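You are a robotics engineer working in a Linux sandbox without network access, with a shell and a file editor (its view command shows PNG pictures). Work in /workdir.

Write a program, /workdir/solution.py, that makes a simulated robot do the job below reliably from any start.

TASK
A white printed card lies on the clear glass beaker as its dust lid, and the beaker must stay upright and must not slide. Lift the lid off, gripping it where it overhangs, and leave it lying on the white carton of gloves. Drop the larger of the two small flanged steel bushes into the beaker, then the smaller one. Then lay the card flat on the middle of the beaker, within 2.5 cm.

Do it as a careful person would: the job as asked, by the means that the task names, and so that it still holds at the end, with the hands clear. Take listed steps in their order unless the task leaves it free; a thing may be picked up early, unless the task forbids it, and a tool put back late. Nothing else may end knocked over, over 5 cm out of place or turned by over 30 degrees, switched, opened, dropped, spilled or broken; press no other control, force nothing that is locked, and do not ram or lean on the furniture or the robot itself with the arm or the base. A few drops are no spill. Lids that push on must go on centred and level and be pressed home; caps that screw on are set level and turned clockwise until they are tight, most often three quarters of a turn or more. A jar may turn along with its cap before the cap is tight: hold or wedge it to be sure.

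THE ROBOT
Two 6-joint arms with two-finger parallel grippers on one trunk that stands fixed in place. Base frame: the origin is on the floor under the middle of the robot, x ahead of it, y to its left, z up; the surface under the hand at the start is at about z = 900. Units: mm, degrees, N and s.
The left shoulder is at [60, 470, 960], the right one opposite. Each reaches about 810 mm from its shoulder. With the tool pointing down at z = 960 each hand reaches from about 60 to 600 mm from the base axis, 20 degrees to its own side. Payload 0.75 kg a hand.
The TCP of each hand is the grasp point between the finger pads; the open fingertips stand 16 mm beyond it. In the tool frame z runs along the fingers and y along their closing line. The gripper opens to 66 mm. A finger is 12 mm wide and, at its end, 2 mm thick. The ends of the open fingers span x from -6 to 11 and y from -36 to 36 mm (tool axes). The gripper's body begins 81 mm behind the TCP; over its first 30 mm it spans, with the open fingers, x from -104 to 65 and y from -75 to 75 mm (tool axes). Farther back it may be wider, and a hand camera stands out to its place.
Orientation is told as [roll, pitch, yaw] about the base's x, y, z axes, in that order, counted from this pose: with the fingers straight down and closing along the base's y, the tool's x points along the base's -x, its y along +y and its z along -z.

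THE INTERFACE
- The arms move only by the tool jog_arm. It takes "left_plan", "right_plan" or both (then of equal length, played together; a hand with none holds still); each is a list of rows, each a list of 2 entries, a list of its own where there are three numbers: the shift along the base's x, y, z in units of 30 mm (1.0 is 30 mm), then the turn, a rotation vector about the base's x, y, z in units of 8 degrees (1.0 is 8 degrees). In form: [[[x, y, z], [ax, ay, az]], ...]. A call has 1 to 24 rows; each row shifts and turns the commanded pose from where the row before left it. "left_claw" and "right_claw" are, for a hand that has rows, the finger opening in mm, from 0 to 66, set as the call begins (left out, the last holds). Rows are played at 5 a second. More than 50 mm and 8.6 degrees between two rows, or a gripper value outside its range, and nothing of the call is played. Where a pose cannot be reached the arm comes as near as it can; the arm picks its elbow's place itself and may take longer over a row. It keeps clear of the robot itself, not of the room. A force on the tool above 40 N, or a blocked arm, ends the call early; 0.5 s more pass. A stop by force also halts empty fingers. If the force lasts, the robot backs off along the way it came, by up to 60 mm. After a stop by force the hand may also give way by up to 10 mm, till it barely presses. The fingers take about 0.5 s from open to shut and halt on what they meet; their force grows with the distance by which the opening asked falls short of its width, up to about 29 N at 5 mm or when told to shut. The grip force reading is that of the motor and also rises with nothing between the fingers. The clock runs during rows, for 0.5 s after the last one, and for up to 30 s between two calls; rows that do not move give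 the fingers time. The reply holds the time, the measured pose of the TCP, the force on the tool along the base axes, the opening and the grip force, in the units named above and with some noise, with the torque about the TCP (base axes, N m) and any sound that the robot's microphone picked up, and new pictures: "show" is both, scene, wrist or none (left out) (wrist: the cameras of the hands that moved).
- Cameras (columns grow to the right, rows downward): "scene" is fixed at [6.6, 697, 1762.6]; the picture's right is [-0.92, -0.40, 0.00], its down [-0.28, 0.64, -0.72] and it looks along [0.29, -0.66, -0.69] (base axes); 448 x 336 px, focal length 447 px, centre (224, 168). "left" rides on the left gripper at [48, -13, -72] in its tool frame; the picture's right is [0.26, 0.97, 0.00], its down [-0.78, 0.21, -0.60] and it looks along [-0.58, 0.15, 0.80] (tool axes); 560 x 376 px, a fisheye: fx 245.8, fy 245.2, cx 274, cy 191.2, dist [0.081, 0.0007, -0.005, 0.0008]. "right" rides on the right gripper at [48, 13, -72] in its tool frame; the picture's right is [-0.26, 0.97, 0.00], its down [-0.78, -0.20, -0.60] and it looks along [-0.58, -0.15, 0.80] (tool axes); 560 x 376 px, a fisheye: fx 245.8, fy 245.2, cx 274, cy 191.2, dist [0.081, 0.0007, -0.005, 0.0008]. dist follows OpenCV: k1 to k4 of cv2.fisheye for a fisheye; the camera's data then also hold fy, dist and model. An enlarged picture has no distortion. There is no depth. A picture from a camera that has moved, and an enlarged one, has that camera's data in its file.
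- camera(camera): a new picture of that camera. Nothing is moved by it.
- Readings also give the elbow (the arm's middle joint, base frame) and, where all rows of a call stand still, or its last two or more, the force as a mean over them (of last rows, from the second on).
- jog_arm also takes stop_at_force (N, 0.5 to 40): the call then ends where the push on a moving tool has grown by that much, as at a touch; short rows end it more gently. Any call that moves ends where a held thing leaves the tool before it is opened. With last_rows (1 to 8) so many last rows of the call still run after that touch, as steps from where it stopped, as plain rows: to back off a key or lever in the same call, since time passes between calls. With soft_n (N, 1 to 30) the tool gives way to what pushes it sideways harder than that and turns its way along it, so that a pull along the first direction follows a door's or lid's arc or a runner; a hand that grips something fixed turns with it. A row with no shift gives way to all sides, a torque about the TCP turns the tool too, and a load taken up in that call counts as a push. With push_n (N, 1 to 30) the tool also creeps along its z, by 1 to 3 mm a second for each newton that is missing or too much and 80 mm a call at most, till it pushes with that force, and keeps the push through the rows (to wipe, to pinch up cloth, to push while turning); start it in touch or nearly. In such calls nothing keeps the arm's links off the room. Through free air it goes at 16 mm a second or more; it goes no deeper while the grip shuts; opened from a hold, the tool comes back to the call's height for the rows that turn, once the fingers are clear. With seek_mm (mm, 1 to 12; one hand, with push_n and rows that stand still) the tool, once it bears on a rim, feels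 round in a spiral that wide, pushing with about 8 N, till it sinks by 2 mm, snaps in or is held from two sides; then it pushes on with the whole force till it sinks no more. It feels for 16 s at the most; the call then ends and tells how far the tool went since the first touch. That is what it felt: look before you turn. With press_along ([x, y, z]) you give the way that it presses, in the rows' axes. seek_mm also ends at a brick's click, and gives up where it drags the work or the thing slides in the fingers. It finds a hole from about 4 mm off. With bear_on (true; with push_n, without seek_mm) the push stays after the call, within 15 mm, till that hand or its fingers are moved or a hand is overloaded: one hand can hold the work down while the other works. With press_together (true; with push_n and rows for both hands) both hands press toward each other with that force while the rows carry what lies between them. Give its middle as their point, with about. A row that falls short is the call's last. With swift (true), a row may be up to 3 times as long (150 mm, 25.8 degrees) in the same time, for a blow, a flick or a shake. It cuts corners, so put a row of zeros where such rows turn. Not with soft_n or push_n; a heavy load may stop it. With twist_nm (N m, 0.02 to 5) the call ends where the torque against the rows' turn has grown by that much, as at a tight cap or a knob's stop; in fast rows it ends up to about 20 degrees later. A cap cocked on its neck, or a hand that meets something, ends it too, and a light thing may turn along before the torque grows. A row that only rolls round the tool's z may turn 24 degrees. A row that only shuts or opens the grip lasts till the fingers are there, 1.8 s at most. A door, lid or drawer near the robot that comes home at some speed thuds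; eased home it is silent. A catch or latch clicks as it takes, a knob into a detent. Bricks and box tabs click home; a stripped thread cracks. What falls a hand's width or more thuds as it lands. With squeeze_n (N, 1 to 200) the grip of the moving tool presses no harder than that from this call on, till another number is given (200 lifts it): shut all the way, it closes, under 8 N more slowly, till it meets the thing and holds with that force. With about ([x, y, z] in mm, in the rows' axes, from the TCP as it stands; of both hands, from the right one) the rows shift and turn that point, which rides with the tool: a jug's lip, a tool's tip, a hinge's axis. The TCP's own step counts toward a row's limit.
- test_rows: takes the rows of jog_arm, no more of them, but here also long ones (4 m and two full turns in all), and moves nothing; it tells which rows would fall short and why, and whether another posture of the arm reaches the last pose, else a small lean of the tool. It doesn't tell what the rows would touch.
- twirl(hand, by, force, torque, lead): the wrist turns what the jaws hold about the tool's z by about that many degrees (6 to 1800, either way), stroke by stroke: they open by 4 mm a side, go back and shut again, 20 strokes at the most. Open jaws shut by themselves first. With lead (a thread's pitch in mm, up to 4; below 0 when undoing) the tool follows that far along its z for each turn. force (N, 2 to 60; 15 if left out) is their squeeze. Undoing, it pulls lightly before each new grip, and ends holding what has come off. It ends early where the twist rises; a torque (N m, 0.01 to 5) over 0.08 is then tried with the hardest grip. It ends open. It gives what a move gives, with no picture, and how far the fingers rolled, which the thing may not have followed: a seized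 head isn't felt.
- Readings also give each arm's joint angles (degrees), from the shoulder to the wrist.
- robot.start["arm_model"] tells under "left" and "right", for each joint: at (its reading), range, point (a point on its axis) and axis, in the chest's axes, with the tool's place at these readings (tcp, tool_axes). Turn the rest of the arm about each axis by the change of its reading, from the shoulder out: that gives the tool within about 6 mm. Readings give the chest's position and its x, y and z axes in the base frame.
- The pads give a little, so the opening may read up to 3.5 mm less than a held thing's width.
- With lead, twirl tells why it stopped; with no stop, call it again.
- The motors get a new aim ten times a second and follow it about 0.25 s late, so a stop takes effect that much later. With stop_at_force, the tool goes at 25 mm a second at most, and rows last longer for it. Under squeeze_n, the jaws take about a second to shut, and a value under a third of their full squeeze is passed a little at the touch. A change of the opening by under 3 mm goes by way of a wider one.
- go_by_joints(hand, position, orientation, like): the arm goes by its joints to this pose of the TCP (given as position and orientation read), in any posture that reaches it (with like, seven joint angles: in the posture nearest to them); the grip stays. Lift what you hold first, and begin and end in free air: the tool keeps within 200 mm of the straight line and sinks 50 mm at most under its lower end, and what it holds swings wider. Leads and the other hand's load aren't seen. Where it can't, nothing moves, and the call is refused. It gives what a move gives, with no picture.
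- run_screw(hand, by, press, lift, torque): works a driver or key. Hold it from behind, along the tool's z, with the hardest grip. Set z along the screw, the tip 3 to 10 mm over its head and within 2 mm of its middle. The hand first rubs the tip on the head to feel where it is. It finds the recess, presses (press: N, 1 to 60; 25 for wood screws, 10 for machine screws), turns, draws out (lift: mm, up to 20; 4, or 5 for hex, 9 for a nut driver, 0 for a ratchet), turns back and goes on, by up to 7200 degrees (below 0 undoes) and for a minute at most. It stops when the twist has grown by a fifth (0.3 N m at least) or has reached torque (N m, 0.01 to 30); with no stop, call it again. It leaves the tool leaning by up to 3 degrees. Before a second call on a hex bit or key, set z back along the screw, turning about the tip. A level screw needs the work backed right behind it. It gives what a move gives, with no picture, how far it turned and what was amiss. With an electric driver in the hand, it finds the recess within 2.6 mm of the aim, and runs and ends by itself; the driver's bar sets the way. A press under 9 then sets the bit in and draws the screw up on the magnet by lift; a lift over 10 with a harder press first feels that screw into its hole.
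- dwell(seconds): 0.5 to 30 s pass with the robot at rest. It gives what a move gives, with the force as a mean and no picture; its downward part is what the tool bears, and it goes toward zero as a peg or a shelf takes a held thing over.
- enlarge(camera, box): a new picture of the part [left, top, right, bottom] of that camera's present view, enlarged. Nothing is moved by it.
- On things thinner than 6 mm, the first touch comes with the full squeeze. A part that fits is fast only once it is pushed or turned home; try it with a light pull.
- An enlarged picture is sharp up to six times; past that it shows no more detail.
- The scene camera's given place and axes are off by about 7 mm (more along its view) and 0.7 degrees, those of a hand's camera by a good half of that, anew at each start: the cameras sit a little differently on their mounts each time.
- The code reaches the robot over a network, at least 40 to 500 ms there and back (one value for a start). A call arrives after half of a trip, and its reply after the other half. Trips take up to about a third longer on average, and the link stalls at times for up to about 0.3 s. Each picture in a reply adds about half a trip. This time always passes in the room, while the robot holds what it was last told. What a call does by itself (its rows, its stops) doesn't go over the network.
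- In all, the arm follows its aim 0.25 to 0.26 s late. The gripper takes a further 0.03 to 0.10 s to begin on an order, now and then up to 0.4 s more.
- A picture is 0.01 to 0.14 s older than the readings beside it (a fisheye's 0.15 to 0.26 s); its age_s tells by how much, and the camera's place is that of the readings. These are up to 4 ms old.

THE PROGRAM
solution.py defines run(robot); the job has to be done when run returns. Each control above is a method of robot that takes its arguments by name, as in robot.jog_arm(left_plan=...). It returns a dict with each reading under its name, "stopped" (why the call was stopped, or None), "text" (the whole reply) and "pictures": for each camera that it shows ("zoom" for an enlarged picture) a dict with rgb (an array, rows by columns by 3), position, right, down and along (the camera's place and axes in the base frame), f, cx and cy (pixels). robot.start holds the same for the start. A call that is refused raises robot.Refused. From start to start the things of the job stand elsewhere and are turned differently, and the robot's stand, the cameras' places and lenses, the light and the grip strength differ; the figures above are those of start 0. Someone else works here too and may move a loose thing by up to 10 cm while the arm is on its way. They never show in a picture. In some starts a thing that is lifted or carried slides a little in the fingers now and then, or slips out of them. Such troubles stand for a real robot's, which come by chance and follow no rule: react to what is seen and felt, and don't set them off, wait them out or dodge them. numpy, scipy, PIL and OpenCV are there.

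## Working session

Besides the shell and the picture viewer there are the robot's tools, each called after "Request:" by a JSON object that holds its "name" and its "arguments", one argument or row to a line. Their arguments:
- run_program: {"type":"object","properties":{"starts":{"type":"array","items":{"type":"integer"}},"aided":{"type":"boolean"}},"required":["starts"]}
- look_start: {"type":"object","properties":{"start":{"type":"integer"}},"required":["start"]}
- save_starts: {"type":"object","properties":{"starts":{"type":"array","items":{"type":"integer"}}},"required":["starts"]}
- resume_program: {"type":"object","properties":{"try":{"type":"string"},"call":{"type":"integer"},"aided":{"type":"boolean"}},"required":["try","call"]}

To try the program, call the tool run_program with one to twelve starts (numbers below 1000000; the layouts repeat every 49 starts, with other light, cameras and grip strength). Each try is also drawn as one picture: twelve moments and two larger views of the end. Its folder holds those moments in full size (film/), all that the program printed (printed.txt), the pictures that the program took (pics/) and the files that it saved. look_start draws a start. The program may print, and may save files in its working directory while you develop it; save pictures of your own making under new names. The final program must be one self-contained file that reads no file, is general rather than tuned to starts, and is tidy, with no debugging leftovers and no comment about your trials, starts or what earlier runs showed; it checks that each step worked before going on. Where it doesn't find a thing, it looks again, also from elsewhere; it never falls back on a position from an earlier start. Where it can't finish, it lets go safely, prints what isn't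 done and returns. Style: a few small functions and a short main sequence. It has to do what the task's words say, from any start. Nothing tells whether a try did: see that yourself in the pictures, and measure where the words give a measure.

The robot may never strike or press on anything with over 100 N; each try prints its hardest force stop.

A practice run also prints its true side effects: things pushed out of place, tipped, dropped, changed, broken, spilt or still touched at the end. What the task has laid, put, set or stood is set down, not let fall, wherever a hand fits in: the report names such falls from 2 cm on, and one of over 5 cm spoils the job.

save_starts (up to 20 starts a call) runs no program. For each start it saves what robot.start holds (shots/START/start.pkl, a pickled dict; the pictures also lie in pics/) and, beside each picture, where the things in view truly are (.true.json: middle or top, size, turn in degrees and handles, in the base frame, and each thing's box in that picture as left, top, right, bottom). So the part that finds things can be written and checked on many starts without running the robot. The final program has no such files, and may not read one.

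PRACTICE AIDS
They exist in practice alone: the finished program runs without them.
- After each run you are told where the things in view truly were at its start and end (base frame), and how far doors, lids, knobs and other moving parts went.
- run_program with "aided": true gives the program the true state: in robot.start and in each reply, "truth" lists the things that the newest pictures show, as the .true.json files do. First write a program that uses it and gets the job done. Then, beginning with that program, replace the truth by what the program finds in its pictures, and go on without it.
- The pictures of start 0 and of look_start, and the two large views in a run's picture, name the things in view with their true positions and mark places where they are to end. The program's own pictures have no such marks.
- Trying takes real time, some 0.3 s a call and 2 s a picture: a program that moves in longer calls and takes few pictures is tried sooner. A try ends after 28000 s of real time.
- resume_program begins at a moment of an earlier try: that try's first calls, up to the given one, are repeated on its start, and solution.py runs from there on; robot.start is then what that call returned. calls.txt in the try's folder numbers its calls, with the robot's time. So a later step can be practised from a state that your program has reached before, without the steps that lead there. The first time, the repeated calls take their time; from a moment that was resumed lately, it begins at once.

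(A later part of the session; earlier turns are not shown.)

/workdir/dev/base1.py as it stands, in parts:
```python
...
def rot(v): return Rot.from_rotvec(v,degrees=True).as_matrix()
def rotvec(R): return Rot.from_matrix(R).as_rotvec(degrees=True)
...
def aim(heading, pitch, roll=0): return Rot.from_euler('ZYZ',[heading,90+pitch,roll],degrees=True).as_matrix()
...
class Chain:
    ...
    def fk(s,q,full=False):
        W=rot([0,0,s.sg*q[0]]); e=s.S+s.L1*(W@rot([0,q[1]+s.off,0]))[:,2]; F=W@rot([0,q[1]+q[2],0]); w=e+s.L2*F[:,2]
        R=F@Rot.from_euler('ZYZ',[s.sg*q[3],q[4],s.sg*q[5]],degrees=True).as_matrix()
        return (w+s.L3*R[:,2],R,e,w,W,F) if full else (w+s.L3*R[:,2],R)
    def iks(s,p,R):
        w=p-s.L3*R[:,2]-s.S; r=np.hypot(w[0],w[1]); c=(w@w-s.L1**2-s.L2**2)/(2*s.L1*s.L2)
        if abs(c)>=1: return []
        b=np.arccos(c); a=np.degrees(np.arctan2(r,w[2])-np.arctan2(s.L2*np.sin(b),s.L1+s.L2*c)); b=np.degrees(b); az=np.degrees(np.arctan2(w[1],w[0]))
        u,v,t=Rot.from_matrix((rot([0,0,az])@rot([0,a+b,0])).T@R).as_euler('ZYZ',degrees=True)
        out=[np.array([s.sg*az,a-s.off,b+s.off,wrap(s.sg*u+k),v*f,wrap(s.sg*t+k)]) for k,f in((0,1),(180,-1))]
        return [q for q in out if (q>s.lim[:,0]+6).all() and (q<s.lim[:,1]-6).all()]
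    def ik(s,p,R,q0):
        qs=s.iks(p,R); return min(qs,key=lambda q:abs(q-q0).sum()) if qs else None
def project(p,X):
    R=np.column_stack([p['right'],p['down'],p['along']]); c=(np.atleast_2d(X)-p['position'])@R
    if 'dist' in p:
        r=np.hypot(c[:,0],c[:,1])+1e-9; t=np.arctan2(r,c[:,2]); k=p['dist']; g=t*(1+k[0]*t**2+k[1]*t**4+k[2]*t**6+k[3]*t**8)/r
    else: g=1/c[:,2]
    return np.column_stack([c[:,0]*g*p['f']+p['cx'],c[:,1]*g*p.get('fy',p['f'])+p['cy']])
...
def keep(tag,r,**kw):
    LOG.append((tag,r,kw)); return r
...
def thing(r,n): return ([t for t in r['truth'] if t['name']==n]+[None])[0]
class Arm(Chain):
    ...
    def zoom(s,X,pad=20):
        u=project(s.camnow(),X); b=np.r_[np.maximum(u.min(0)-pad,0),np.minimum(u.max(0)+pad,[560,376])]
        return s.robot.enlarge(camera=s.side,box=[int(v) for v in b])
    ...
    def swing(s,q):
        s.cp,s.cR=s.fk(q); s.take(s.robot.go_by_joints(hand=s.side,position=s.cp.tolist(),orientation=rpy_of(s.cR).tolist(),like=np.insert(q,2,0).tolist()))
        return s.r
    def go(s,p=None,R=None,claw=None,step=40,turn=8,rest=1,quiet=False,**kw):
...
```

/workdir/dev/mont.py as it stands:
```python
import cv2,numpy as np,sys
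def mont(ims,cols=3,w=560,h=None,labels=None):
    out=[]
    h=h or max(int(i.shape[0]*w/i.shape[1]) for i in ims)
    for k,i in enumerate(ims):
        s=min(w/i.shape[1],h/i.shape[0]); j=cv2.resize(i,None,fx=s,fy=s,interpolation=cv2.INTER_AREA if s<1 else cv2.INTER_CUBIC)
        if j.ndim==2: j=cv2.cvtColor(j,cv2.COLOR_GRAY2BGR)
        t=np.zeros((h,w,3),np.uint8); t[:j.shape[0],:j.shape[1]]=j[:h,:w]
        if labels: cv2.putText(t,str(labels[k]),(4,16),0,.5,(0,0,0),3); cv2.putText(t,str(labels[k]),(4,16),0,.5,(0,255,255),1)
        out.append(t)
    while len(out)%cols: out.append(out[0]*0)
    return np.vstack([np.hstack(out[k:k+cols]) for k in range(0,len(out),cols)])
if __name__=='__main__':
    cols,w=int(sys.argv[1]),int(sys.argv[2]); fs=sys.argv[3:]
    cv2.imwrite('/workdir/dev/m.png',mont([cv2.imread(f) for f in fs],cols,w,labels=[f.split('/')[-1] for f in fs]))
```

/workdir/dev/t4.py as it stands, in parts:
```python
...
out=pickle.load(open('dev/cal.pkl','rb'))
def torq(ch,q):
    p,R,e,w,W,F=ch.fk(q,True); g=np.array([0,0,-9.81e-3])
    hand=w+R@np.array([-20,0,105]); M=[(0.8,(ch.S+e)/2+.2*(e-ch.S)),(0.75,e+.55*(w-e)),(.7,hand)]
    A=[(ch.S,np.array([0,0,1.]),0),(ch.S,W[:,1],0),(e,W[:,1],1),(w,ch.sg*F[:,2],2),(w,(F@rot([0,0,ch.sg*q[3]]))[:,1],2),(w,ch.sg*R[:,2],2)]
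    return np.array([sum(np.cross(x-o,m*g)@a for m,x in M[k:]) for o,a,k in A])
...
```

```bash
cd /workdir; cat > dev/t5.py <<'E'
import sys,re; sys.path.insert(0,'dev')
from base1 import *
exec(open('dev/t4.py').read().split('for mode')[0])
D=[]
for run,(st,rows) in out.items():
    prev={}
    for l in open(run+'/printed.txt'):
        m=re.match(r'(left|right) t \S+ q \[(.*)\] err \[(.*)\]',l)
        if m:
            q,e=[np.array(m.group(k).split(),float) for k in(2,3)]; s=m.group(1); ch=Chain(st,s)
            if s in prev: D.append((q-prev[s],torq(ch,q),e))
            prev[s]=q
dq,T,E=[np.array(x) for x in zip(*D)]
for j in range(6):
    ok=abs(dq[:,j])>6; s=np.sign(dq[ok,j]); A=np.column_stack([T[ok,j],-s,-s*abs(T[ok,j])]); 
    x=least_squares(lambda x:A@x-E[ok,j],np.zeros(3),loss='cauchy',f_scale=.1).x; print(j,x.round(3),np.median(abs(A@x-E[ok,j])).round(3),(A@x-E[ok,j]).std().round(3),T[ok,j].min().round(2),T[ok,j].max().round(2))
E
python3 dev/t5.py
```

```text
0 [0.   0.17 0.  ] 0.045 0.077 0.0 0.0
1 [0.21 0.88 0.05] 0.084 0.181 2.88 7.79
2 [ 0.1   1.01 -0.15] 0.103 0.316 2.8 3.86
3 [0.69 0.19 0.05] 0.101 0.185 -0.54 0.59
4 [0.22 0.18 0.19] 0.119 0.219 -0.52 0.5
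5 [ 0.32  0.28 -0.09] 0.145 0.19 -0.11 0.13
```

```bash
cd /workdir; cat > dev/base2.py <<'E'
def note(*a):
    with open('notes.txt','a') as f: print(*a,file=f)
CAL={'right':([-0.8,-0.23,0.34,2.42,-0.56,-1.7],[-0.68,3.8,-3.26]),'left':([0.36,0.24,-0.18,-0.78,0.11,0.23],[1.45,4.17,2.78])}
class Arm2(Arm):
    def __init__(s,robot,side):
        s.dq=np.array(CAL[side][0]); s.dm=np.array(CAL[side][1]); Arm.__init__(s,robot,side); s.lean=np.zeros(6); s.trim=np.zeros(3)
    def take(s,r):
        Arm.take(s,r); p,R=s.fk(s.q); s.tp,s.tR=s.fk(s.q+s.dq); s.tp=s.tp+s.p-p
    def to(s,p,R,like=None):
        q=s.ik(np.array(p,float),R,s.q*.5 if like is None else like)-s.dq; s.lean=np.sign(q-s.q); s.swing(q); s.trim*=0
    def cmd(s,q):
        w=s.fk(q,True)[3]-s.S; r=np.hypot(w[0],w[1])
        return s.fk(q-[0,r/340,.35,0,0,0]+.9*s.lean*[.17,.88+r/1400,.5,.2,.23,.28])
    def glide(s,p,R=None,claw=None,step=8,tries=3,tol=1.2,**kw):
        p=np.array(p,float); R=s.tR if R is None else R
        for k in range(tries):
            d=p-s.tp; w=rotvec(R@s.tR.T); n=int(min(22,max(2,np.ceil(np.linalg.norm(d)/step),np.ceil(np.linalg.norm(w)/4))))
            q=s.q+s.dq; rows=[]
            for i in range(1,n+1):
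                q1=s.ik(s.tp+d*i/n,rot(w*i/n)@s.tR,q); s.lean=np.clip(s.lean+(q1-q)/.08,-1,1); q=q1
                cp,cR=s.cmd(q-s.dq); cp=cp+s.trim
                rows.append([((cp-s.cp)/30).tolist(),(rotvec(cR@s.cR.T)/8).tolist()]); s.cp,s.cR=cp,cR
            a={s.side+'_plan':rows+[[[0,0,0],[0,0,0]]]}
            if claw is not None: a[s.side+'_claw']=claw
            s.take(s.robot.jog_arm(**a,**kw)); e=s.tp-p
            note(s.side,'t',s.r['time'],'try',k,'to',p.round(1),'err',e.round(1),'rot',rotvec(s.tR@R.T).round(1),'lean',s.lean.round(1)[:3],'F',s.r[s.side+'_wrist_force'],'open',s.r[s.side+'_opening'],s.r[s.side+'_gripper_force'],s.r['stopped'],[l for l in s.r['text'].split('\n') if 'sound' in l or 'heard' in l])
            if np.linalg.norm(e)<tol or s.r['stopped']: break
            s.trim=np.clip(s.trim-.7*e,-8,8)
    def claw(s,o,rows=3,**kw):
        s.take(s.robot.jog_arm(**{s.side+'_plan':[[[0,0,0],[0,0,0]]]*rows,s.side+'_claw':o},**kw)); note('claw',o,s.r['time'],s.r[s.side+'_opening'],s.r[s.side+'_gripper_force'],s.tp.round(1),s.r['stopped'],{k:v for k,v in s.r.items() if not k.startswith(('left','right','chest','truth','text','pictures'))})
    def shot(s,tag,X=None,pad=10,**kw):
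        r=s.robot.camera(camera=s.side) if X is None else s.zoom(X,pad)
        keep(tag,r,side=s.side,tp=s.tp,tR=s.tR,cam=s.tp+s.tR@(s.mp+s.dm),camR=s.tR@s.mR,**kw)
        note('   shot',tag,[(n[:6],t['centre'],t['yaw'],t['tilt']) for n in('batch card','lab beaker','large flanged bush') for t in [thing(r,n)] if t])
        return r
def cube(c,h): return np.array(c)+h*np.array([[a,b,d] for a in(-1,1) for b in(-1,1) for d in(-1,1)])
E
cat dev/base1.py dev/base2.py > solution.py; cat >> solution.py <<'E'
def main(robot):
    keep('start',robot.start); card=thing(robot.start,'batch card'); C=np.array(card['centre'])
    a,b=Arm2(robot,'right'),Arm2(robot,'left')
    P=np.array([330,20,1090.])
    a.to(P,aim(90,0,0)); a.glide(P,aim(90,0,0))
    b.to([310,50,1260],aim(-70,70,0))
    for o in (66,20,0):
        a.claw(o); b.shot('geo',cube(P+[0,-50,0],50),ap=a.tp,aR=a.tR,o=o); a.shot('own',o=o)
    b.shot('geo',cube(P+[0,-130,0],120),ap=a.tp,aR=a.tR,o=0)
    a.to(P,aim(90,0,90)); b.shot('geo',cube(P+[0,-50,0],50),ap=a.tp,aR=a.tR,o=0); b.shot('geo',cube(P+[0,-130,0],120),ap=a.tp,aR=a.tR,o=0)
    a.claw(34)
    R=aim(92,20,90); u=rot([0,0,92])[:,0]; G=C-u*60+[0,0,2]
    a.to(G-R[:,2]*50+[0,0,70],R)
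    b.to([385,-10,1010],aim(-25,25,0))
    W=cube(C-u*40,40)
    a.glide(G-R[:,2]*50,R); a.shot('pre')
    a.glide(G,R,step=5); a.shot('in'); b.shot('w',W)
    a.claw(16); b.shot('w',W)
    a.glide(G+[0,0,15],R,step=3); b.shot('w',W)
    a.glide(G+[0,0,32]+u*4,R,step=3); b.shot('w',W)
    a.claw(0); b.shot('w',W); a.shot('held')
    a.glide(G+[0,0,70],R); b.shot('w',W+[0,0,30]); a.shot('held')
    a.glide(G+[0,0,70],aim(92,0,90)); b.shot('w',W+[0,0,30]); a.shot('held')
E
```

```text
(no output)
```

Request:
{"name": "run_program", "arguments": {
  "starts": [0],
  "aided": true
}}

```text
start 0: the program crashed; ended at 6 s after 2 calls; force stops 0; side effects: none; picture: runs/005_start0/film.png
truly, at the start (base frame, mm): batch card middle [490.0, -25.0, 996.0], turned 92.0 degrees; box of nitrile gloves middle [404.0, -339.0, 933.0], turned 161.0 degrees; large flanged bush middle [284.0, -19.0, 911.0], turned -169.0 degrees; lab beaker middle [488.0, -25.0, 947.0], turned 3.0 degrees; small flanged bush middle [275.0, 35.0, 910.0], turned 1.0 degrees; bench brush middle [400.0, 610.0, 917.0], turned 175.0 degrees; green pass bin middle [328.0, 300.0, 927.0], turned 90.0 degrees; green circuit board middle [584.0, -195.0, 910.0], turned 94.0 degrees; ink pad middle [603.0, 405.0, 908.0], turned -90.0 degrees; green circuit board middle [584.0, -121.0, 910.0], turned 86.0 degrees; cleaning sponge middle [570.0, 610.0, 916.0]; green circuit board middle [584.0, -269.0, 910.0], turned 93.0 degrees; blue board tray middle [613.0, -195.0, 904.0], turned 90.0 degrees; small silver module middle [583.0, -368.0, 918.0], turned 93.0 degrees; shims drawer middle [392.0, -265.0, 763.0], slid to 0.0 (shut 0.0, open 340.0); green circuit board middle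 [642.0, -195.0, 910.0], turned 91.0 degrees
truly, at the end (base frame, mm): batch card middle [490.0, -25.0, 996.0], turned 92.0 degrees; box of nitrile gloves middle [404.0, -339.0, 933.0], turned 161.0 degrees; large flanged bush middle [284.0, -19.0, 911.0], turned -169.0 degrees; lab beaker middle [488.0, -25.0, 947.0], turned 3.0 degrees; small flanged bush middle [275.0, 35.0, 910.0], turned 1.0 degrees; bench brush middle [400.0, 610.0, 917.0], turned 175.0 degrees; red reject bin middle [563.0, 130.0, 927.0], turned 90.0 degrees; green pass bin middle [328.0, 300.0, 927.0], turned 90.0 degrees; green circuit board middle [584.0, -121.0, 910.0], turned 86.0 degrees; tools drawer middle [392.0, 176.0, 763.0], slid to 0.0 (shut 0.0, open 340.0); green circuit board middle [584.0, -195.0, 910.0], turned 94.0 degrees; green circuit board middle [642.0, -121.0, 910.0], turned 92.0 degrees; ink pad middle [603.0, 405.0, 908.0], turned -90.0 degrees; cleaning sponge middle [570.0, 610.0, 916.0]; blue board tray middle [613.0, -195.0, 904.0], turned 90.0 degrees; green circuit board middle [642.0, -195.0, 910.0], turned 91.0 degrees
truly, parts that move: shims drawer slides from 0 (shut) to 340 (open) mm: 0 at the start, 0 to 0 on the way, 0 at the end; tools drawer slides from 0 (shut) to 340 (open) mm: 0 at the start, 0 to 0 on the way, 0 at the end
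Traceback (most recent call last):
  File "solution.py", line 70, in run
    try: main(robot)
         ~~~~^^^^^^^
  File "solution.py", line 113, in main
    b.to([310,50,1260],aim(-70,70,0))
    ~~~~^^^^^^^^^^^^^^^^^^^^^^^^^^^^^
  File "solution.py", line 81, in to
    q=s.ik(np.array(p,float),R,s.q*.5 if like is None else like)-s.dq; s.lean=np.sign(q-s.q); s.swing(q); s.trim*=0
      ~~~~~~~~~~~~~~~~~~~~~~~~~~~~~~~~~~~~~~~~~~~~~~~~~~~~~~~~~~^~~~~
TypeError: unsupported operand type(s) for -: 'NoneType' and 'float'
```

```bash
cd /workdir; python3 - <<'E'
import sys; sys.path.insert(0,'dev')
from base1 import *
st=pickle.load(open('shots/0/start.pkl','rb')); a,b=Chain(st,'right'),Chain(st,'left')
print(a.iks(np.array([280,170,1050.]),aim(90,0,0)),a.iks(np.array([280,170,1050.]),aim(90,0,90)))
print(b.iks(np.array([280,90,1180.]),aim(-90,80,0)),b.iks(np.array([385,-10,1010.]),aim(-25,25,0)))
E
sed -i 's/P=np.array(\[330,20,1090.\])/P=np.array([280,170,1050.])/; s/b.to(\[310,50,1260\],aim(-70,70,0))/b.to([280,110,1180],aim(-90,85,0))/; s/a.to(P,aim(90,0,90)); b.shot/a.glide(P,aim(90,0,90)); b.shot/; s/    a.claw(34)/    a.claw(34); b.to([300,300,1180],aim(-30,80,0))/' solution.py; sed -i 's/a.to(P,aim(90,0,0)); a.glide(P,aim(90,0,0))/a.to(P,aim(90,0,0)); a.glide(P,aim(90,0,0))/' solution.py
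```

```text
[array([  63.45,   34.47,   79.87,  129.52,   35.41, -135.35]), array([ 63.45,  34.47,  79.87, -50.48, -35.41,  44.65])] [array([ 63.45,  34.47,  79.87, 129.52,  35.41, -45.35]), array([ 63.45,  34.47,  79.87, -50.48, -35.41, 134.65])]
[array([ 57.5 ,  18.06,  41.95,   5.75, 111.43, -30.  ])] [array([ 68.25,  20.71,  93.94, -80.06,  39.09,  98.96]), array([ 68.25,  20.71,  93.94,  99.94, -39.09, -81.04])]
```

Request:
{"name": "run_program", "arguments": {
  "starts": [0],
  "aided": true
}}

```text
start 0: the program ran to its end; ended at 66 s after 50 calls; force stops 0; side effects: batch card tipped; beaker tipped; beaker was pushed out of place; batch card doesn't lie flat; picture: runs/006_start0/film.png
truly, at the start (base frame, mm): batch card middle [490.0, -25.0, 996.0], turned 92.0 degrees; box of nitrile gloves middle [404.0, -339.0, 933.0], turned 161.0 degrees; large flanged bush middle [284.0, -19.0, 911.0], turned -169.0 degrees; lab beaker middle [488.0, -25.0, 947.0], turned 3.0 degrees; small flanged bush middle [275.0, 35.0, 910.0], turned 1.0 degrees; bench brush middle [400.0, 610.0, 917.0], turned 175.0 degrees; green pass bin middle [328.0, 300.0, 927.0], turned 90.0 degrees; green circuit board middle [584.0, -195.0, 910.0], turned 94.0 degrees; ink pad middle [603.0, 405.0, 908.0], turned -90.0 degrees; green circuit board middle [584.0, -121.0, 910.0], turned 86.0 degrees; cleaning sponge middle [570.0, 610.0, 916.0]; green circuit board middle [584.0, -269.0, 910.0], turned 93.0 degrees; blue board tray middle [613.0, -195.0, 904.0], turned 90.0 degrees; small silver module middle [583.0, -368.0, 918.0], turned 93.0 degrees; shims drawer middle [392.0, -265.0, 763.0], slid to 0.0 (shut 0.0, open 340.0); green circuit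 board middle [642.0, -195.0, 910.0], turned 91.0 degrees
truly, at the end (base frame, mm): batch card middle [654.0, -163.0, 934.0], turned 88.0 degrees; box of nitrile gloves middle [404.0, -339.0, 933.0], turned 161.0 degrees; large flanged bush middle [284.0, -19.0, 911.0], turned -169.0 degrees; lab beaker middle [579.0, -162.0, 941.0], turned 97.0 degrees; small flanged bush middle [275.0, 35.0, 910.0], turned 1.0 degrees; green circuit board middle [588.0, -115.0, 910.0], turned 86.0 degrees; green circuit board middle [647.0, -123.0, 910.0], turned 91.0 degrees; blue board tray middle [618.0, -197.0, 904.0], turned 88.0 degrees; red reject bin middle [563.0, 130.0, 927.0], turned 90.0 degrees; green circuit board middle [645.0, -197.0, 910.0], turned 89.0 degrees; tools drawer middle [392.0, 176.0, 763.0], slid to 0.0 (shut 0.0, open 340.0); green pass bin middle [328.0, 300.0, 927.0], turned 90.0 degrees; shims drawer middle [392.0, -265.0, 763.0], slid to 0.0 (shut 0.0, open 340.0); marking press lever middle [813.0, 41.0, 1172.0], turned to -0.0 degrees (shut 0.0, open 80.0); press ram middle [815.0, 75.0, 1064.0], slid to -0.0 (shut -1.0, open 52.0); rubber stamp middle [668.0, 245.0, 936.0], turned 94.0 degrees
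truly, parts that move: shims drawer slides from 0 (shut) to 340 (open) mm: 0 at the start, 0 to 0 on the way, 0 at the end; tools drawer slides from 0 (shut) to 340 (open) mm: 0 at the start, 0 to 0 on the way, 0 at the end; packing drawer slides from 0 (shut) to 340 (open) mm: 0 at the start, 0 to 0 on the way, 0 at the end; marking press lever turns from 0 (shut) to 80 (open) degrees: -0 at the start, -0 to -0 on the way, -0 at the end; press ram slides from -1 (shut) to 52 (open) mm: -0 at the start, -0 to -0 on the way, -0 at the end
```

```bash
cd /workdir; cut -c1-220 runs/006_start0/notes.txt | head -42
```

```text
right t 5.2 try 0 to [ 280.  170. 1050.] err [-0.7  0.3 -3.4] rot [-0.7 -0.1 -0. ] lean [ 1. -1.  1.] F [8.6, 19.8, -5.2] open 66.0 0.0 None []
right t 6.6 try 1 to [ 280.  170. 1050.] err [ 0.2 -0.1 -1. ] rot [-0.5  0.2 -0.1] lean [-0.9 -1.  -1. ] F [-0.6, -1.5, -7.1] open 66.0 0.1 None []
claw 66 10.0 66.0 0.0 [ 280.6  169.8 1052.1] None {'stopped': None, 'time': 10.0}
   shot geo [('batch ', [490.0, -25.0, 996.0], 92.0, 0), ('lab be', [488.0, -25.0, 947.0], 3.0, 0), ('large ', [284.0, -19.0, 911.0], -169.0, 0)]
   shot own [('batch ', [490.0, -25.0, 996.0], 92.0, 0), ('lab be', [488.0, -25.0, 947.0], 3.0, 0), ('large ', [284.0, -19.0, 911.0], -169.0, 0)]
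claw 20 12.5 19.8 0.1 [ 280.8  170.2 1053.7] None {'stopped': None, 'time': 12.5}
   shot geo [('batch ', [490.0, -25.0, 996.0], 92.0, 0), ('lab be', [488.0, -25.0, 947.0], 3.0, 0), ('large ', [284.0, -19.0, 911.0], -169.0, 0)]
   shot own [('batch ', [490.0, -25.0, 996.0], 92.0, 0), ('lab be', [488.0, -25.0, 947.0], 3.0, 0), ('large ', [284.0, -19.0, 911.0], -169.0, 0)]
claw 0 14.8 0.0 22.7 [ 281.2  170.  1055.6] None {'stopped': None, 'time': 14.8}
   shot geo [('batch ', [490.0, -25.0, 996.0], 92.0, 0), ('lab be', [488.0, -25.0, 947.0], 3.0, 0), ('large ', [284.0, -19.0, 911.0], -169.0, 0)]
   shot own [('batch ', [490.0, -25.0, 996.0], 92.0, 0), ('lab be', [488.0, -25.0, 947.0], 3.0, 0), ('large ', [284.0, -19.0, 911.0], -169.0, 0)]
   shot geo [('batch ', [490.0, -25.0, 996.0], 92.0, 0), ('lab be', [488.0, -25.0, 947.0], 3.0, 0), ('large ', [284.0, -19.0, 911.0], -169.0, 0)]
right t 21.3 try 0 to [ 280.  170. 1050.] err [ 0.7 -0.5 -0.6] rot [-0.4  0.2  0. ] lean [0.1 1.  1. ] F [0.4, 2.8, 3.5] open 0.0 22.4 None []
   shot geo [('batch ', [490.0, -25.0, 996.0], 92.0, 0), ('lab be', [488.0, -25.0, 947.0], 3.0, 0), ('large ', [284.0, -19.0, 911.0], -169.0, 0)]
   shot geo [('batch ', [490.0, -25.0, 996.0], 92.0, 0), ('lab be', [488.0, -25.0, 947.0], 3.0, 0), ('large ', [284.0, -19.0, 911.0], -169.0, 0)]
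claw 34 24.1 33.9 0.1 [ 280.9  169.5 1048.9] None {'stopped': None, 'time': 24.1}
right t 34.0 try 0 to [ 493.7 -131.9 1015.1] err [-0.1  0.1 -0.8] rot [-0.5 -0.1  0.1] lean [-1.  1.  1.] F [5.6, 1.5, 6.4] open 33.9 0.1 None []
   shot pre [('batch ', [654.0, -163.0, 934.0], 88.0, 52), ('lab be', [579.0, -162.0, 941.0], 97.0, 93), ('large ', [284.0, -19.0, 911.0], -169.0, 0)]
right t 37.3 try 0 to [492.1 -85.  998. ] err [ 0.7 -1.3 -1.1] rot [-0.2  0.1  0. ] lean [ 1.  1. -1.] F [-16.8, -9.7, 1.2] open 33.9 0.1 None []
right t 38.7 try 1 to [492.1 -85.  998. ] err [ 0.   0.4 -0.6] rot [-0.1 -0.1  0.1] lean [ 1.   0.4 -0.1] F [2.5, -0.7, 0.9] open 33.9 0.0 None []
   shot in [('batch ', [654.0, -163.0, 934.0], 88.0, 52), ('lab be', [579.0, -162.0, 941.0], 97.0, 93), ('large ', [284.0, -19.0, 911.0], -169.0, 0)]
   shot w [('batch ', [654.0, -163.0, 934.0], 88.0, 52), ('lab be', [579.0, -162.0, 941.0], 97.0, 93), ('large ', [284.0, -19.0, 911.0], -169.0, 0)]
claw 16 41.0 15.9 0.1 [492.2 -84.9 997. ] None {'stopped': None, 'time': 41.0}
   shot w [('batch ', [654.0, -163.0, 934.0], 88.0, 52), ('lab be', [579.0, -162.0, 941.0], 97.0, 93), ('large ', [284.0, -19.0, 911.0], -169.0, 0)]
right t 43.6 try 0 to [ 492.1  -85.  1013. ] err [ 0.2  0.1 -1.4] rot [-0.8 -0.2 -0.1] lean [ 0.2 -1.  -1. ] F [-3.3, -1.0, -9.1] open 15.9 0.1 None []
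right t 45.0 try 1 to [ 492.1  -85.  1013. ] err [-0.8  0.6 -1.5] rot [-0.2 -0.1  0. ] lean [-0.5 -0.6  0.8] F [16.2, 7.6, -1.6] open 15.9 0.1 None []
right t 46.4 try 2 to [ 492.1  -85.  1013. ] err [-0.6  0.4  0.1] rot [-0.2  0.4 -0.1] lean [-1.   0.9 -1. ] F [-15.6, -5.2, -2.4] open 15.9 0.0 None []
   shot w [('batch ', [654.0, -163.0, 934.0], 88.0, 52), ('lab be', [579.0, -162.0, 941.0], 97.0, 93), ('large ', [284.0, -19.0, 911.0], -169.0, 0)]
right t 48.9 try 0 to [ 492.  -81. 1030.] err [-0.1  0.   1.8] rot [-0.5  0.1  0.2] lean [ 1. -1. -1.] F [7.6, 2.7, -4.7] open 15.9 0.1 None []
right t 50.3 try 1 to [ 492.  -81. 1030.] err [-0.5  0.2  2.1] rot [-0.2 -0.4  0.3] lean [ 0.7 -0.4  1. ] F [10.3, 2.9, 1.1] open 15.9 0.1 None []
right t 51.7 try 2 to [ 492.  -81. 1030.] err [-0.1  0.2 -0.5] rot [-0.3 -0.3  0.2] lean [0.4 1.  1. ] F [5.0, 0.6, 5.1] open 15.9 0.0 None []
   shot w [('batch ', [654.0, -163.0, 934.0], 88.0, 52), ('lab be', [579.0, -162.0, 941.0], 97.0, 93), ('large ', [284.0, -19.0, 911.0], -169.0, 0)]
claw 0 53.6 0.0 22.5 [ 491.3  -81.2 1026.6] None {'stopped': None, 'time': 53.6}
   shot w [('batch ', [654.0, -163.0, 934.0], 88.0, 52), ('lab be', [579.0, -162.0, 941.0], 97.0, 93), ('large ', [284.0, -19.0, 911.0], -169.0, 0)]
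   shot held [('batch ', [654.0, -163.0, 934.0], 88.0, 52), ('lab be', [579.0, -162.0, 941.0], 97.0, 93), ('large ', [284.0, -19.0, 911.0], -169.0, 0)]
right t 56.5 try 0 to [ 492.1  -85.  1068. ] err [ 0.5 -0.4 -2.2] rot [-0.4  0.1  0.2] lean [-1. -1. -1.] F [-2.9, -0.5, -8.0] open 0.0 22.7 None []
right t 57.9 try 1 to [ 492.1  -85.  1068. ] err [ 0.4 -0.9  0.8] rot [-0.2 -0.2  0. ] lean [-0.5 -1.   1. ] F [20.8, 8.4, 1.7] open 0.0 22.8 None []
right t 59.3 try 2 to [ 492.1  -85.  1068. ] err [-0.2 -1.1 -1.1] rot [-0.1 -0.1  0. ] lean [-0.  1.  1.] F [2.2, 0.2, 5.5] open 0.0 22.7 None []
   shot w [('batch ', [654.0, -163.0, 934.0], 88.0, 52), ('lab be', [579.0, -162.0, 941.0], 97.0, 93), ('large ', [284.0, -19.0, 911.0], -169.0, 0)]
   shot held [('batch ', [654.0, -163.0, 934.0], 88.0, 52), ('lab be', [579.0, -162.0, 941.0], 97.0, 93), ('large ', [284.0, -19.0, 911.0], -169.0, 0)]
right t 62.2 try 0 to [ 492.1  -85.  1068. ] err [-0.1  1.4 -0.2] rot [-0.3 -0.1 -0.1] lean [-1.  1.  1.] F [4.4, 2.9, 6.3] open 0.0 22.9 None []
right t 63.6 try 1 to [ 492.1  -85.  1068. ] err [-0.2  1.2 -0.7] rot [-0.3  0.  -0.1] lean [-1.  1.  1.] F [2.9, 2.1, 5.2] open 0.0 23.2 None []
```

View /workdir/runs/006_start0/film.png

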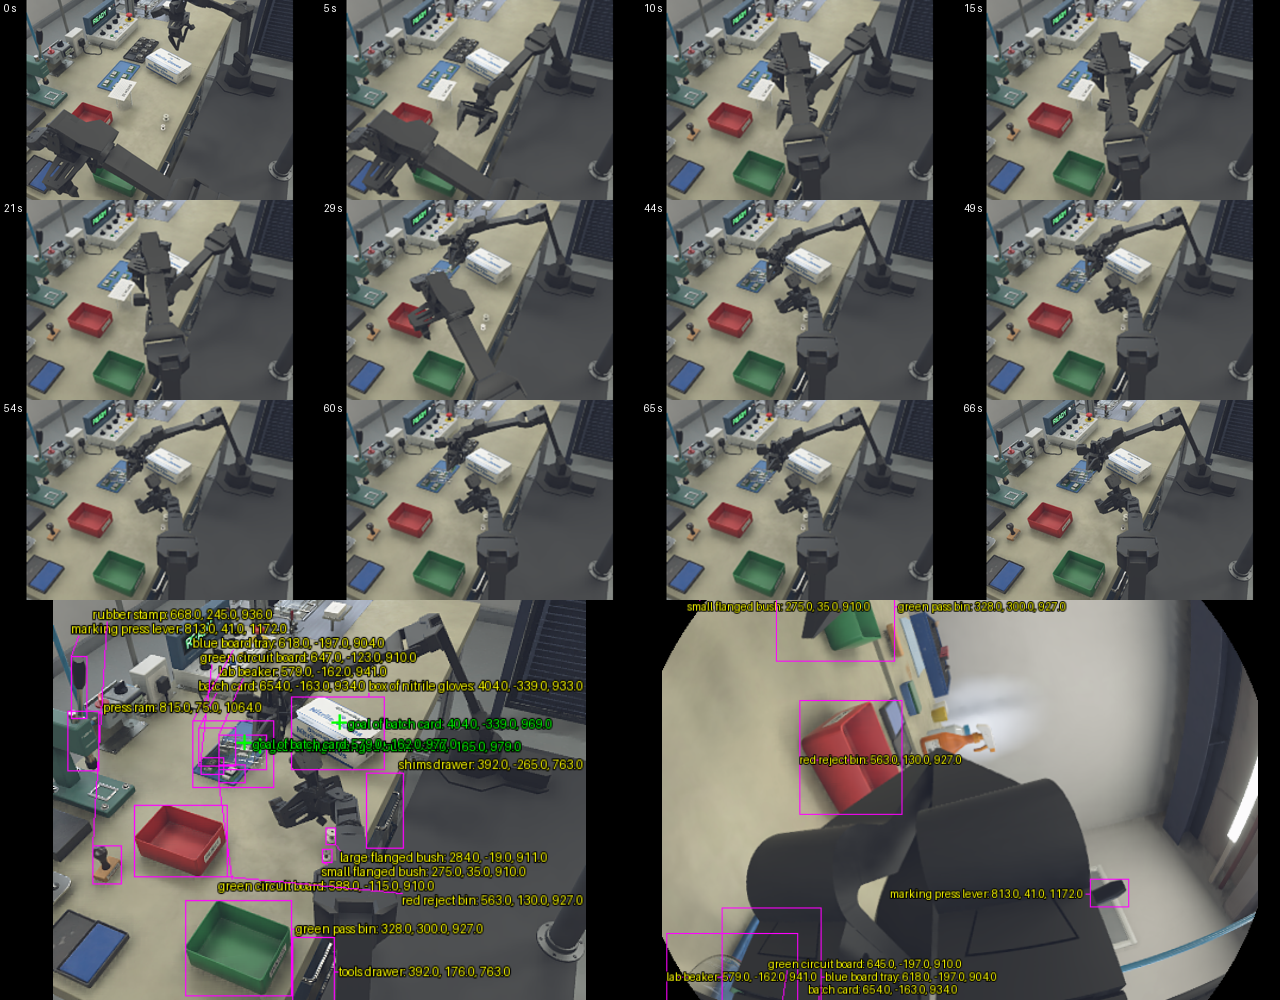

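```bash
cd /workdir; cat > dev/t6.py <<'E'
import sys; sys.path.insert(0,'dev')
from base1 import *
from mont import mont
L=pickle.load(open('runs/006_start0/log.pkl','rb')); ims=[]
for n,(tag,r,k) in enumerate([l for l in L if l[0]=='geo']):
    p=dict(r['pictures']['zoom'],position=k['cam'],right=k['camR'][:,0],down=k['camR'][:,1],along=k['camR'][:,2])
    big=n in(3,5); s=2 if big else 4; N=600
    u,v=np.meshgrid((np.arange(N)-N/2)/s,30-np.arange(N)/s); ax=1 if n<4 else 0
    X=k['ap']+u[...,None]*k['aR'][:,ax]+v[...,None]*k['aR'][:,2]
    m=(project(p,X.reshape(-1,3))-.5).reshape(N,N,2).astype(np.float32)
    im=cv2.remap((255*(p['rgb'][...,::-1]/255.)**.6).astype(np.uint8),m[...,0],m[...,1],cv2.INTER_LINEAR)
    st=40 if big else 20
    for g in range(-280,161,st):
        x=int(N/2+g*s); y=int((30-g)*s); cv2.line(im,(x,0),(x,N),(0,200,0),1); cv2.line(im,(0,y),(N,y),(0,200,0),1); cv2.putText(im,str(g),(x+2,12),0,.4,(0,0,255)); cv2.putText(im,str(g),(2,y-2),0,.4,(0,0,255))
    ims.append(im); print(k['aR'].T@(k['cam']-k['ap']))
cv2.imwrite('dev/m.png',mont(ims,3,600))
E
python3 dev/t6.py
cat dev/base1.py dev/base2.py > solution.py; cat >> solution.py <<'E'
def main(robot):
    keep('start',robot.start); a=Arm2(robot,'right'); rng=np.random.default_rng(0)
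    Z=[[0,0,0],[0,0,0]]
    for P,R in (([480,-120,1200],aim(80,20,90)),([400,-100,1150],aim(45,70,0))):
        a.to(P,R); note('swung',a.p-a.cp)
        for k in range(3): a.take(robot.dwell(seconds=2)); note('dwell',a.p-a.cp)
        for k in range(3): a.go(quiet=True); note('zero',a.p-a.cp)
        for d in(-30,30):
            a.go(a.cp+[0,0,d],step=8,quiet=True); note('moved',d,a.p-a.cp)
            for k in range(3): a.take(robot.dwell(seconds=2)); note('dwell',a.p-a.cp)
            for k in range(4): a.go(quiet=True,rest=3); note('zero',a.p-a.cp)
        for k in range(40):
            q0=a.ik(a.p,a.R,a.q); d=rng.normal(size=3); d*=rng.choice([2,5,15,40])/np.linalg.norm(d)
            if np.linalg.norm(a.p+d-P)>50: d=-d
            n=int(max(2,np.linalg.norm(d)/8)); rows=[]; q=q0; p0=a.p
            for i in list(range(1,n+1))+[n,n,-1]:
                if i>0:
                    q1=a.ik(p0+d*i/n,R,q)
                    if q1 is None: q1=q
                    a.lean=np.clip(a.lean+(q1-q)/.08,-1,1); q=q1; lean=a.lean.copy()
                else: a.lean*=0
                cp,cR=a.cmd(q); rows.append([((cp-a.cp)/30).tolist(),(rotvec(cR@a.cR.T)/8).tolist()]); a.cp,a.cR=cp,cR
            a.take(robot.jog_arm(right_plan=rows)); e=a.ik(a.p,a.R,a.q)-q; p1=a.p
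            a.go(quiet=True)
            keep('m',{},q=q,lean=lean,e=e,dq=q-q0,d=d,ep=p1-a.fk(q)[0],drift=a.p-p1,F=a.r['right_wrist_force'])
E
```

```text
[-188.64    7.15   -3.66]
[-187.06    7.06   -3.45]
[-185.19    7.15   -2.55]
[-185.19    7.15   -2.55]
[  7.82 191.39  -3.96]
[  7.82 191.39  -3.96]
```

View /workdir/dev/m.png

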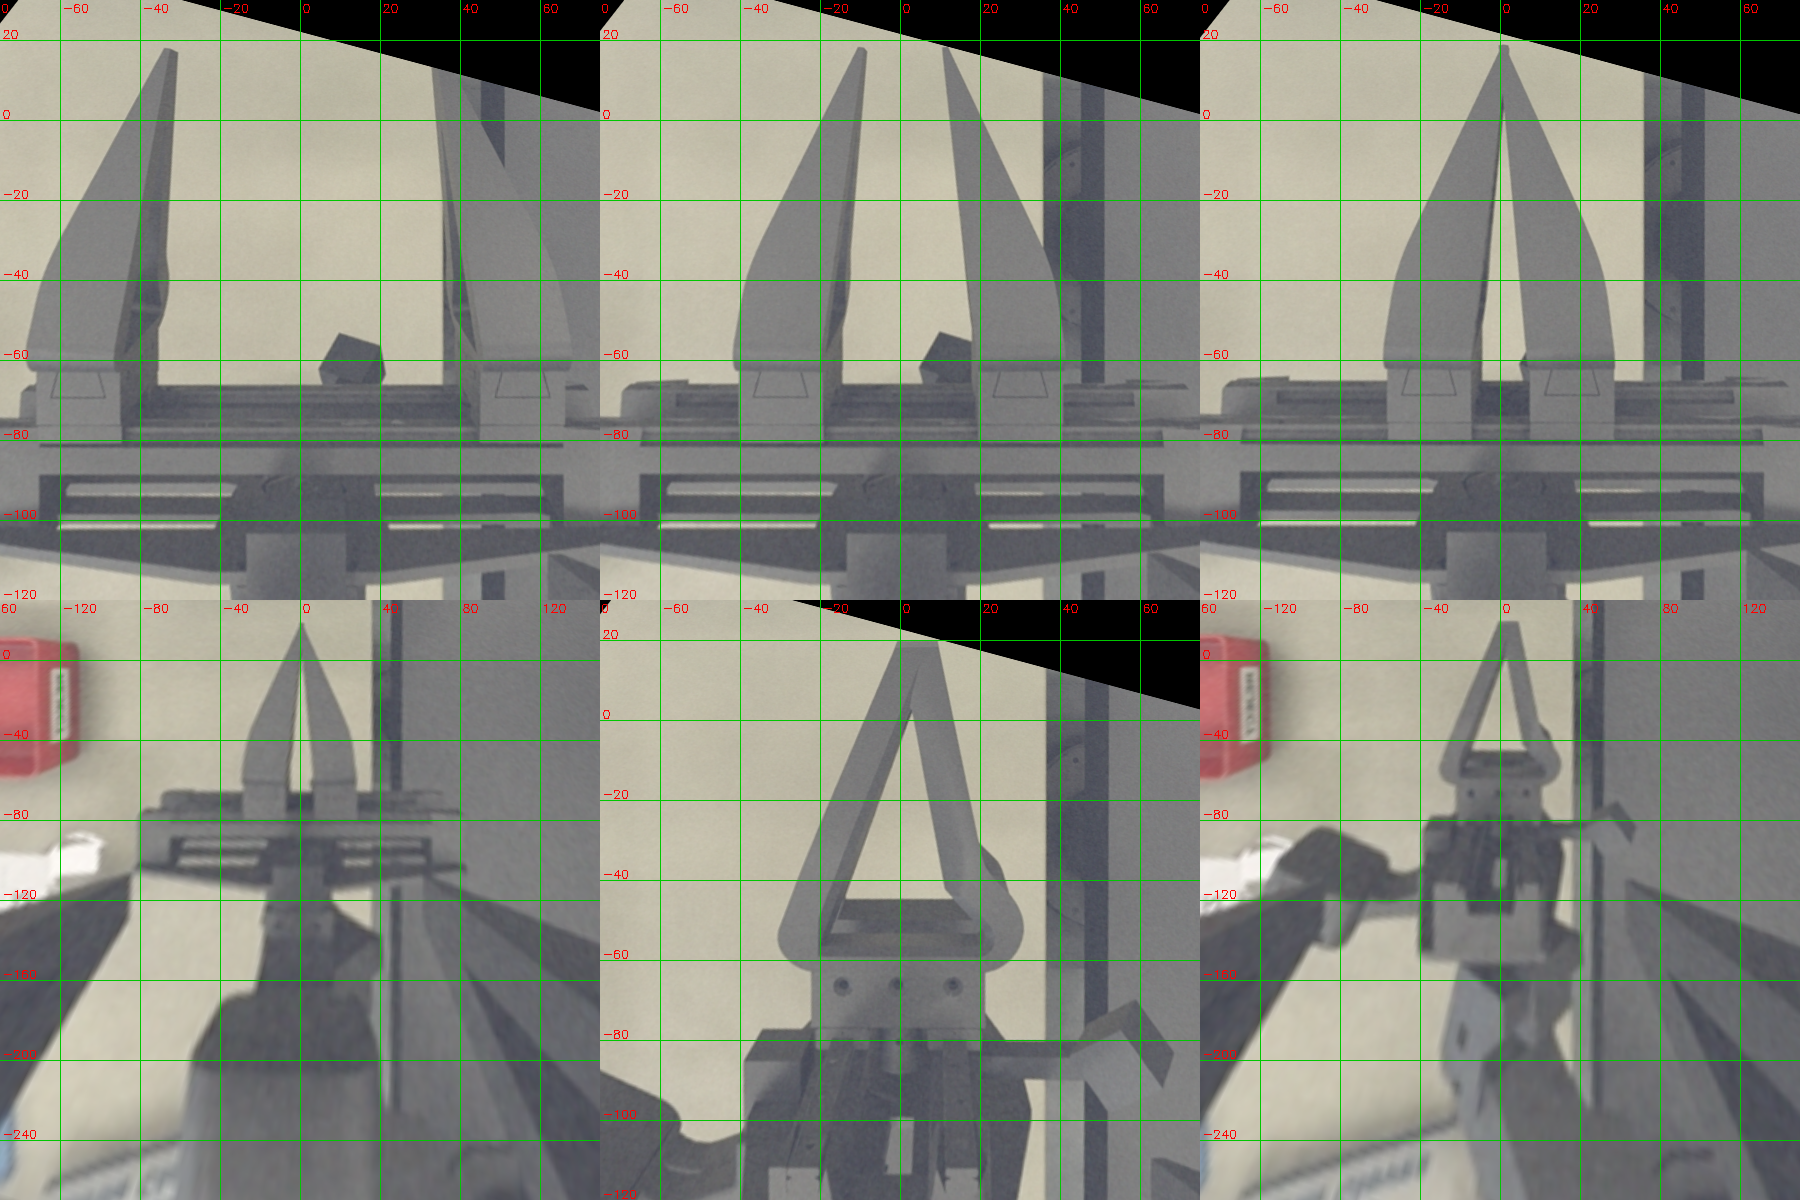

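Request:
{"name": "run_program", "arguments": {
  "starts": [3],
  "aided": true
}}

```text
start 3: the program crashed; ended at 289 s after 185 calls; force stops 0; side effects: none; picture: runs/007_start3/film.png
truly, at the start (base frame, mm): batch card middle [531.0, 50.0, 996.0], turned 180.0 degrees; box of nitrile gloves middle [425.0, -252.0, 933.0], turned -87.0 degrees; large flanged bush middle [454.0, 11.0, 911.0], turned 180.0 degrees; lab beaker middle [531.0, 48.0, 947.0], turned 90.0 degrees; small flanged bush middle [336.0, 235.0, 910.0], turned 158.0 degrees; small silver module middle [636.0, -383.0, 918.0], turned 87.0 degrees; green pass bin middle [381.0, 450.0, 927.0], turned 90.0 degrees; small silver module middle [636.0, -328.0, 918.0], turned 89.0 degrees
truly, at the end (base frame, mm): batch card middle [531.0, 50.0, 996.0], turned 180.0 degrees; box of nitrile gloves middle [425.0, -252.0, 933.0], turned -87.0 degrees; large flanged bush middle [454.0, 11.0, 911.0], turned 180.0 degrees; lab beaker middle [531.0, 48.0, 947.0], turned 90.0 degrees; small flanged bush middle [336.0, 235.0, 910.0], turned 158.0 degrees; green circuit board middle [637.0, -45.0, 910.0], turned 94.0 degrees; green circuit board middle [637.0, -119.0, 910.0], turned 93.0 degrees; green circuit board middle [637.0, 29.0, 910.0], turned 86.0 degrees; small silver module middle [636.0, -218.0, 918.0], turned 93.0 degrees; blue board tray middle [666.0, -45.0, 904.0], turned 90.0 degrees; green circuit board middle [695.0, -45.0, 910.0], turned 91.0 degrees; small silver module middle [636.0, -273.0, 918.0], turned 91.0 degrees; green circuit board middle [695.0, 29.0, 910.0], turned 92.0 degrees; green pass bin middle [381.0, 450.0, 927.0], turned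 90.0 degrees; shims drawer middle [492.0, -115.0, 763.0], slid to 0.0 (shut 0.0, open 340.0); small silver module middle [636.0, -328.0, 918.0], turned 89.0 degrees
truly, parts that move: shims drawer slides from 0 (shut) to 340 (open) mm: 0 at the start, 0 to 0 on the way, 0 at the end
Traceback (most recent call last):
  File "solution.py", line 70, in run
    try: main(robot)
         ~~~~^^^^^^^
  File "solution.py", line 130, in main
    a.take(robot.jog_arm(right_plan=rows)); e=a.ik(a.p,a.R,a.q)-q; p1=a.p
                                              ~~~~~~~~~~~~~~~~~^~
TypeError: unsupported operand type(s) for -: 'NoneType' and 'float'
```

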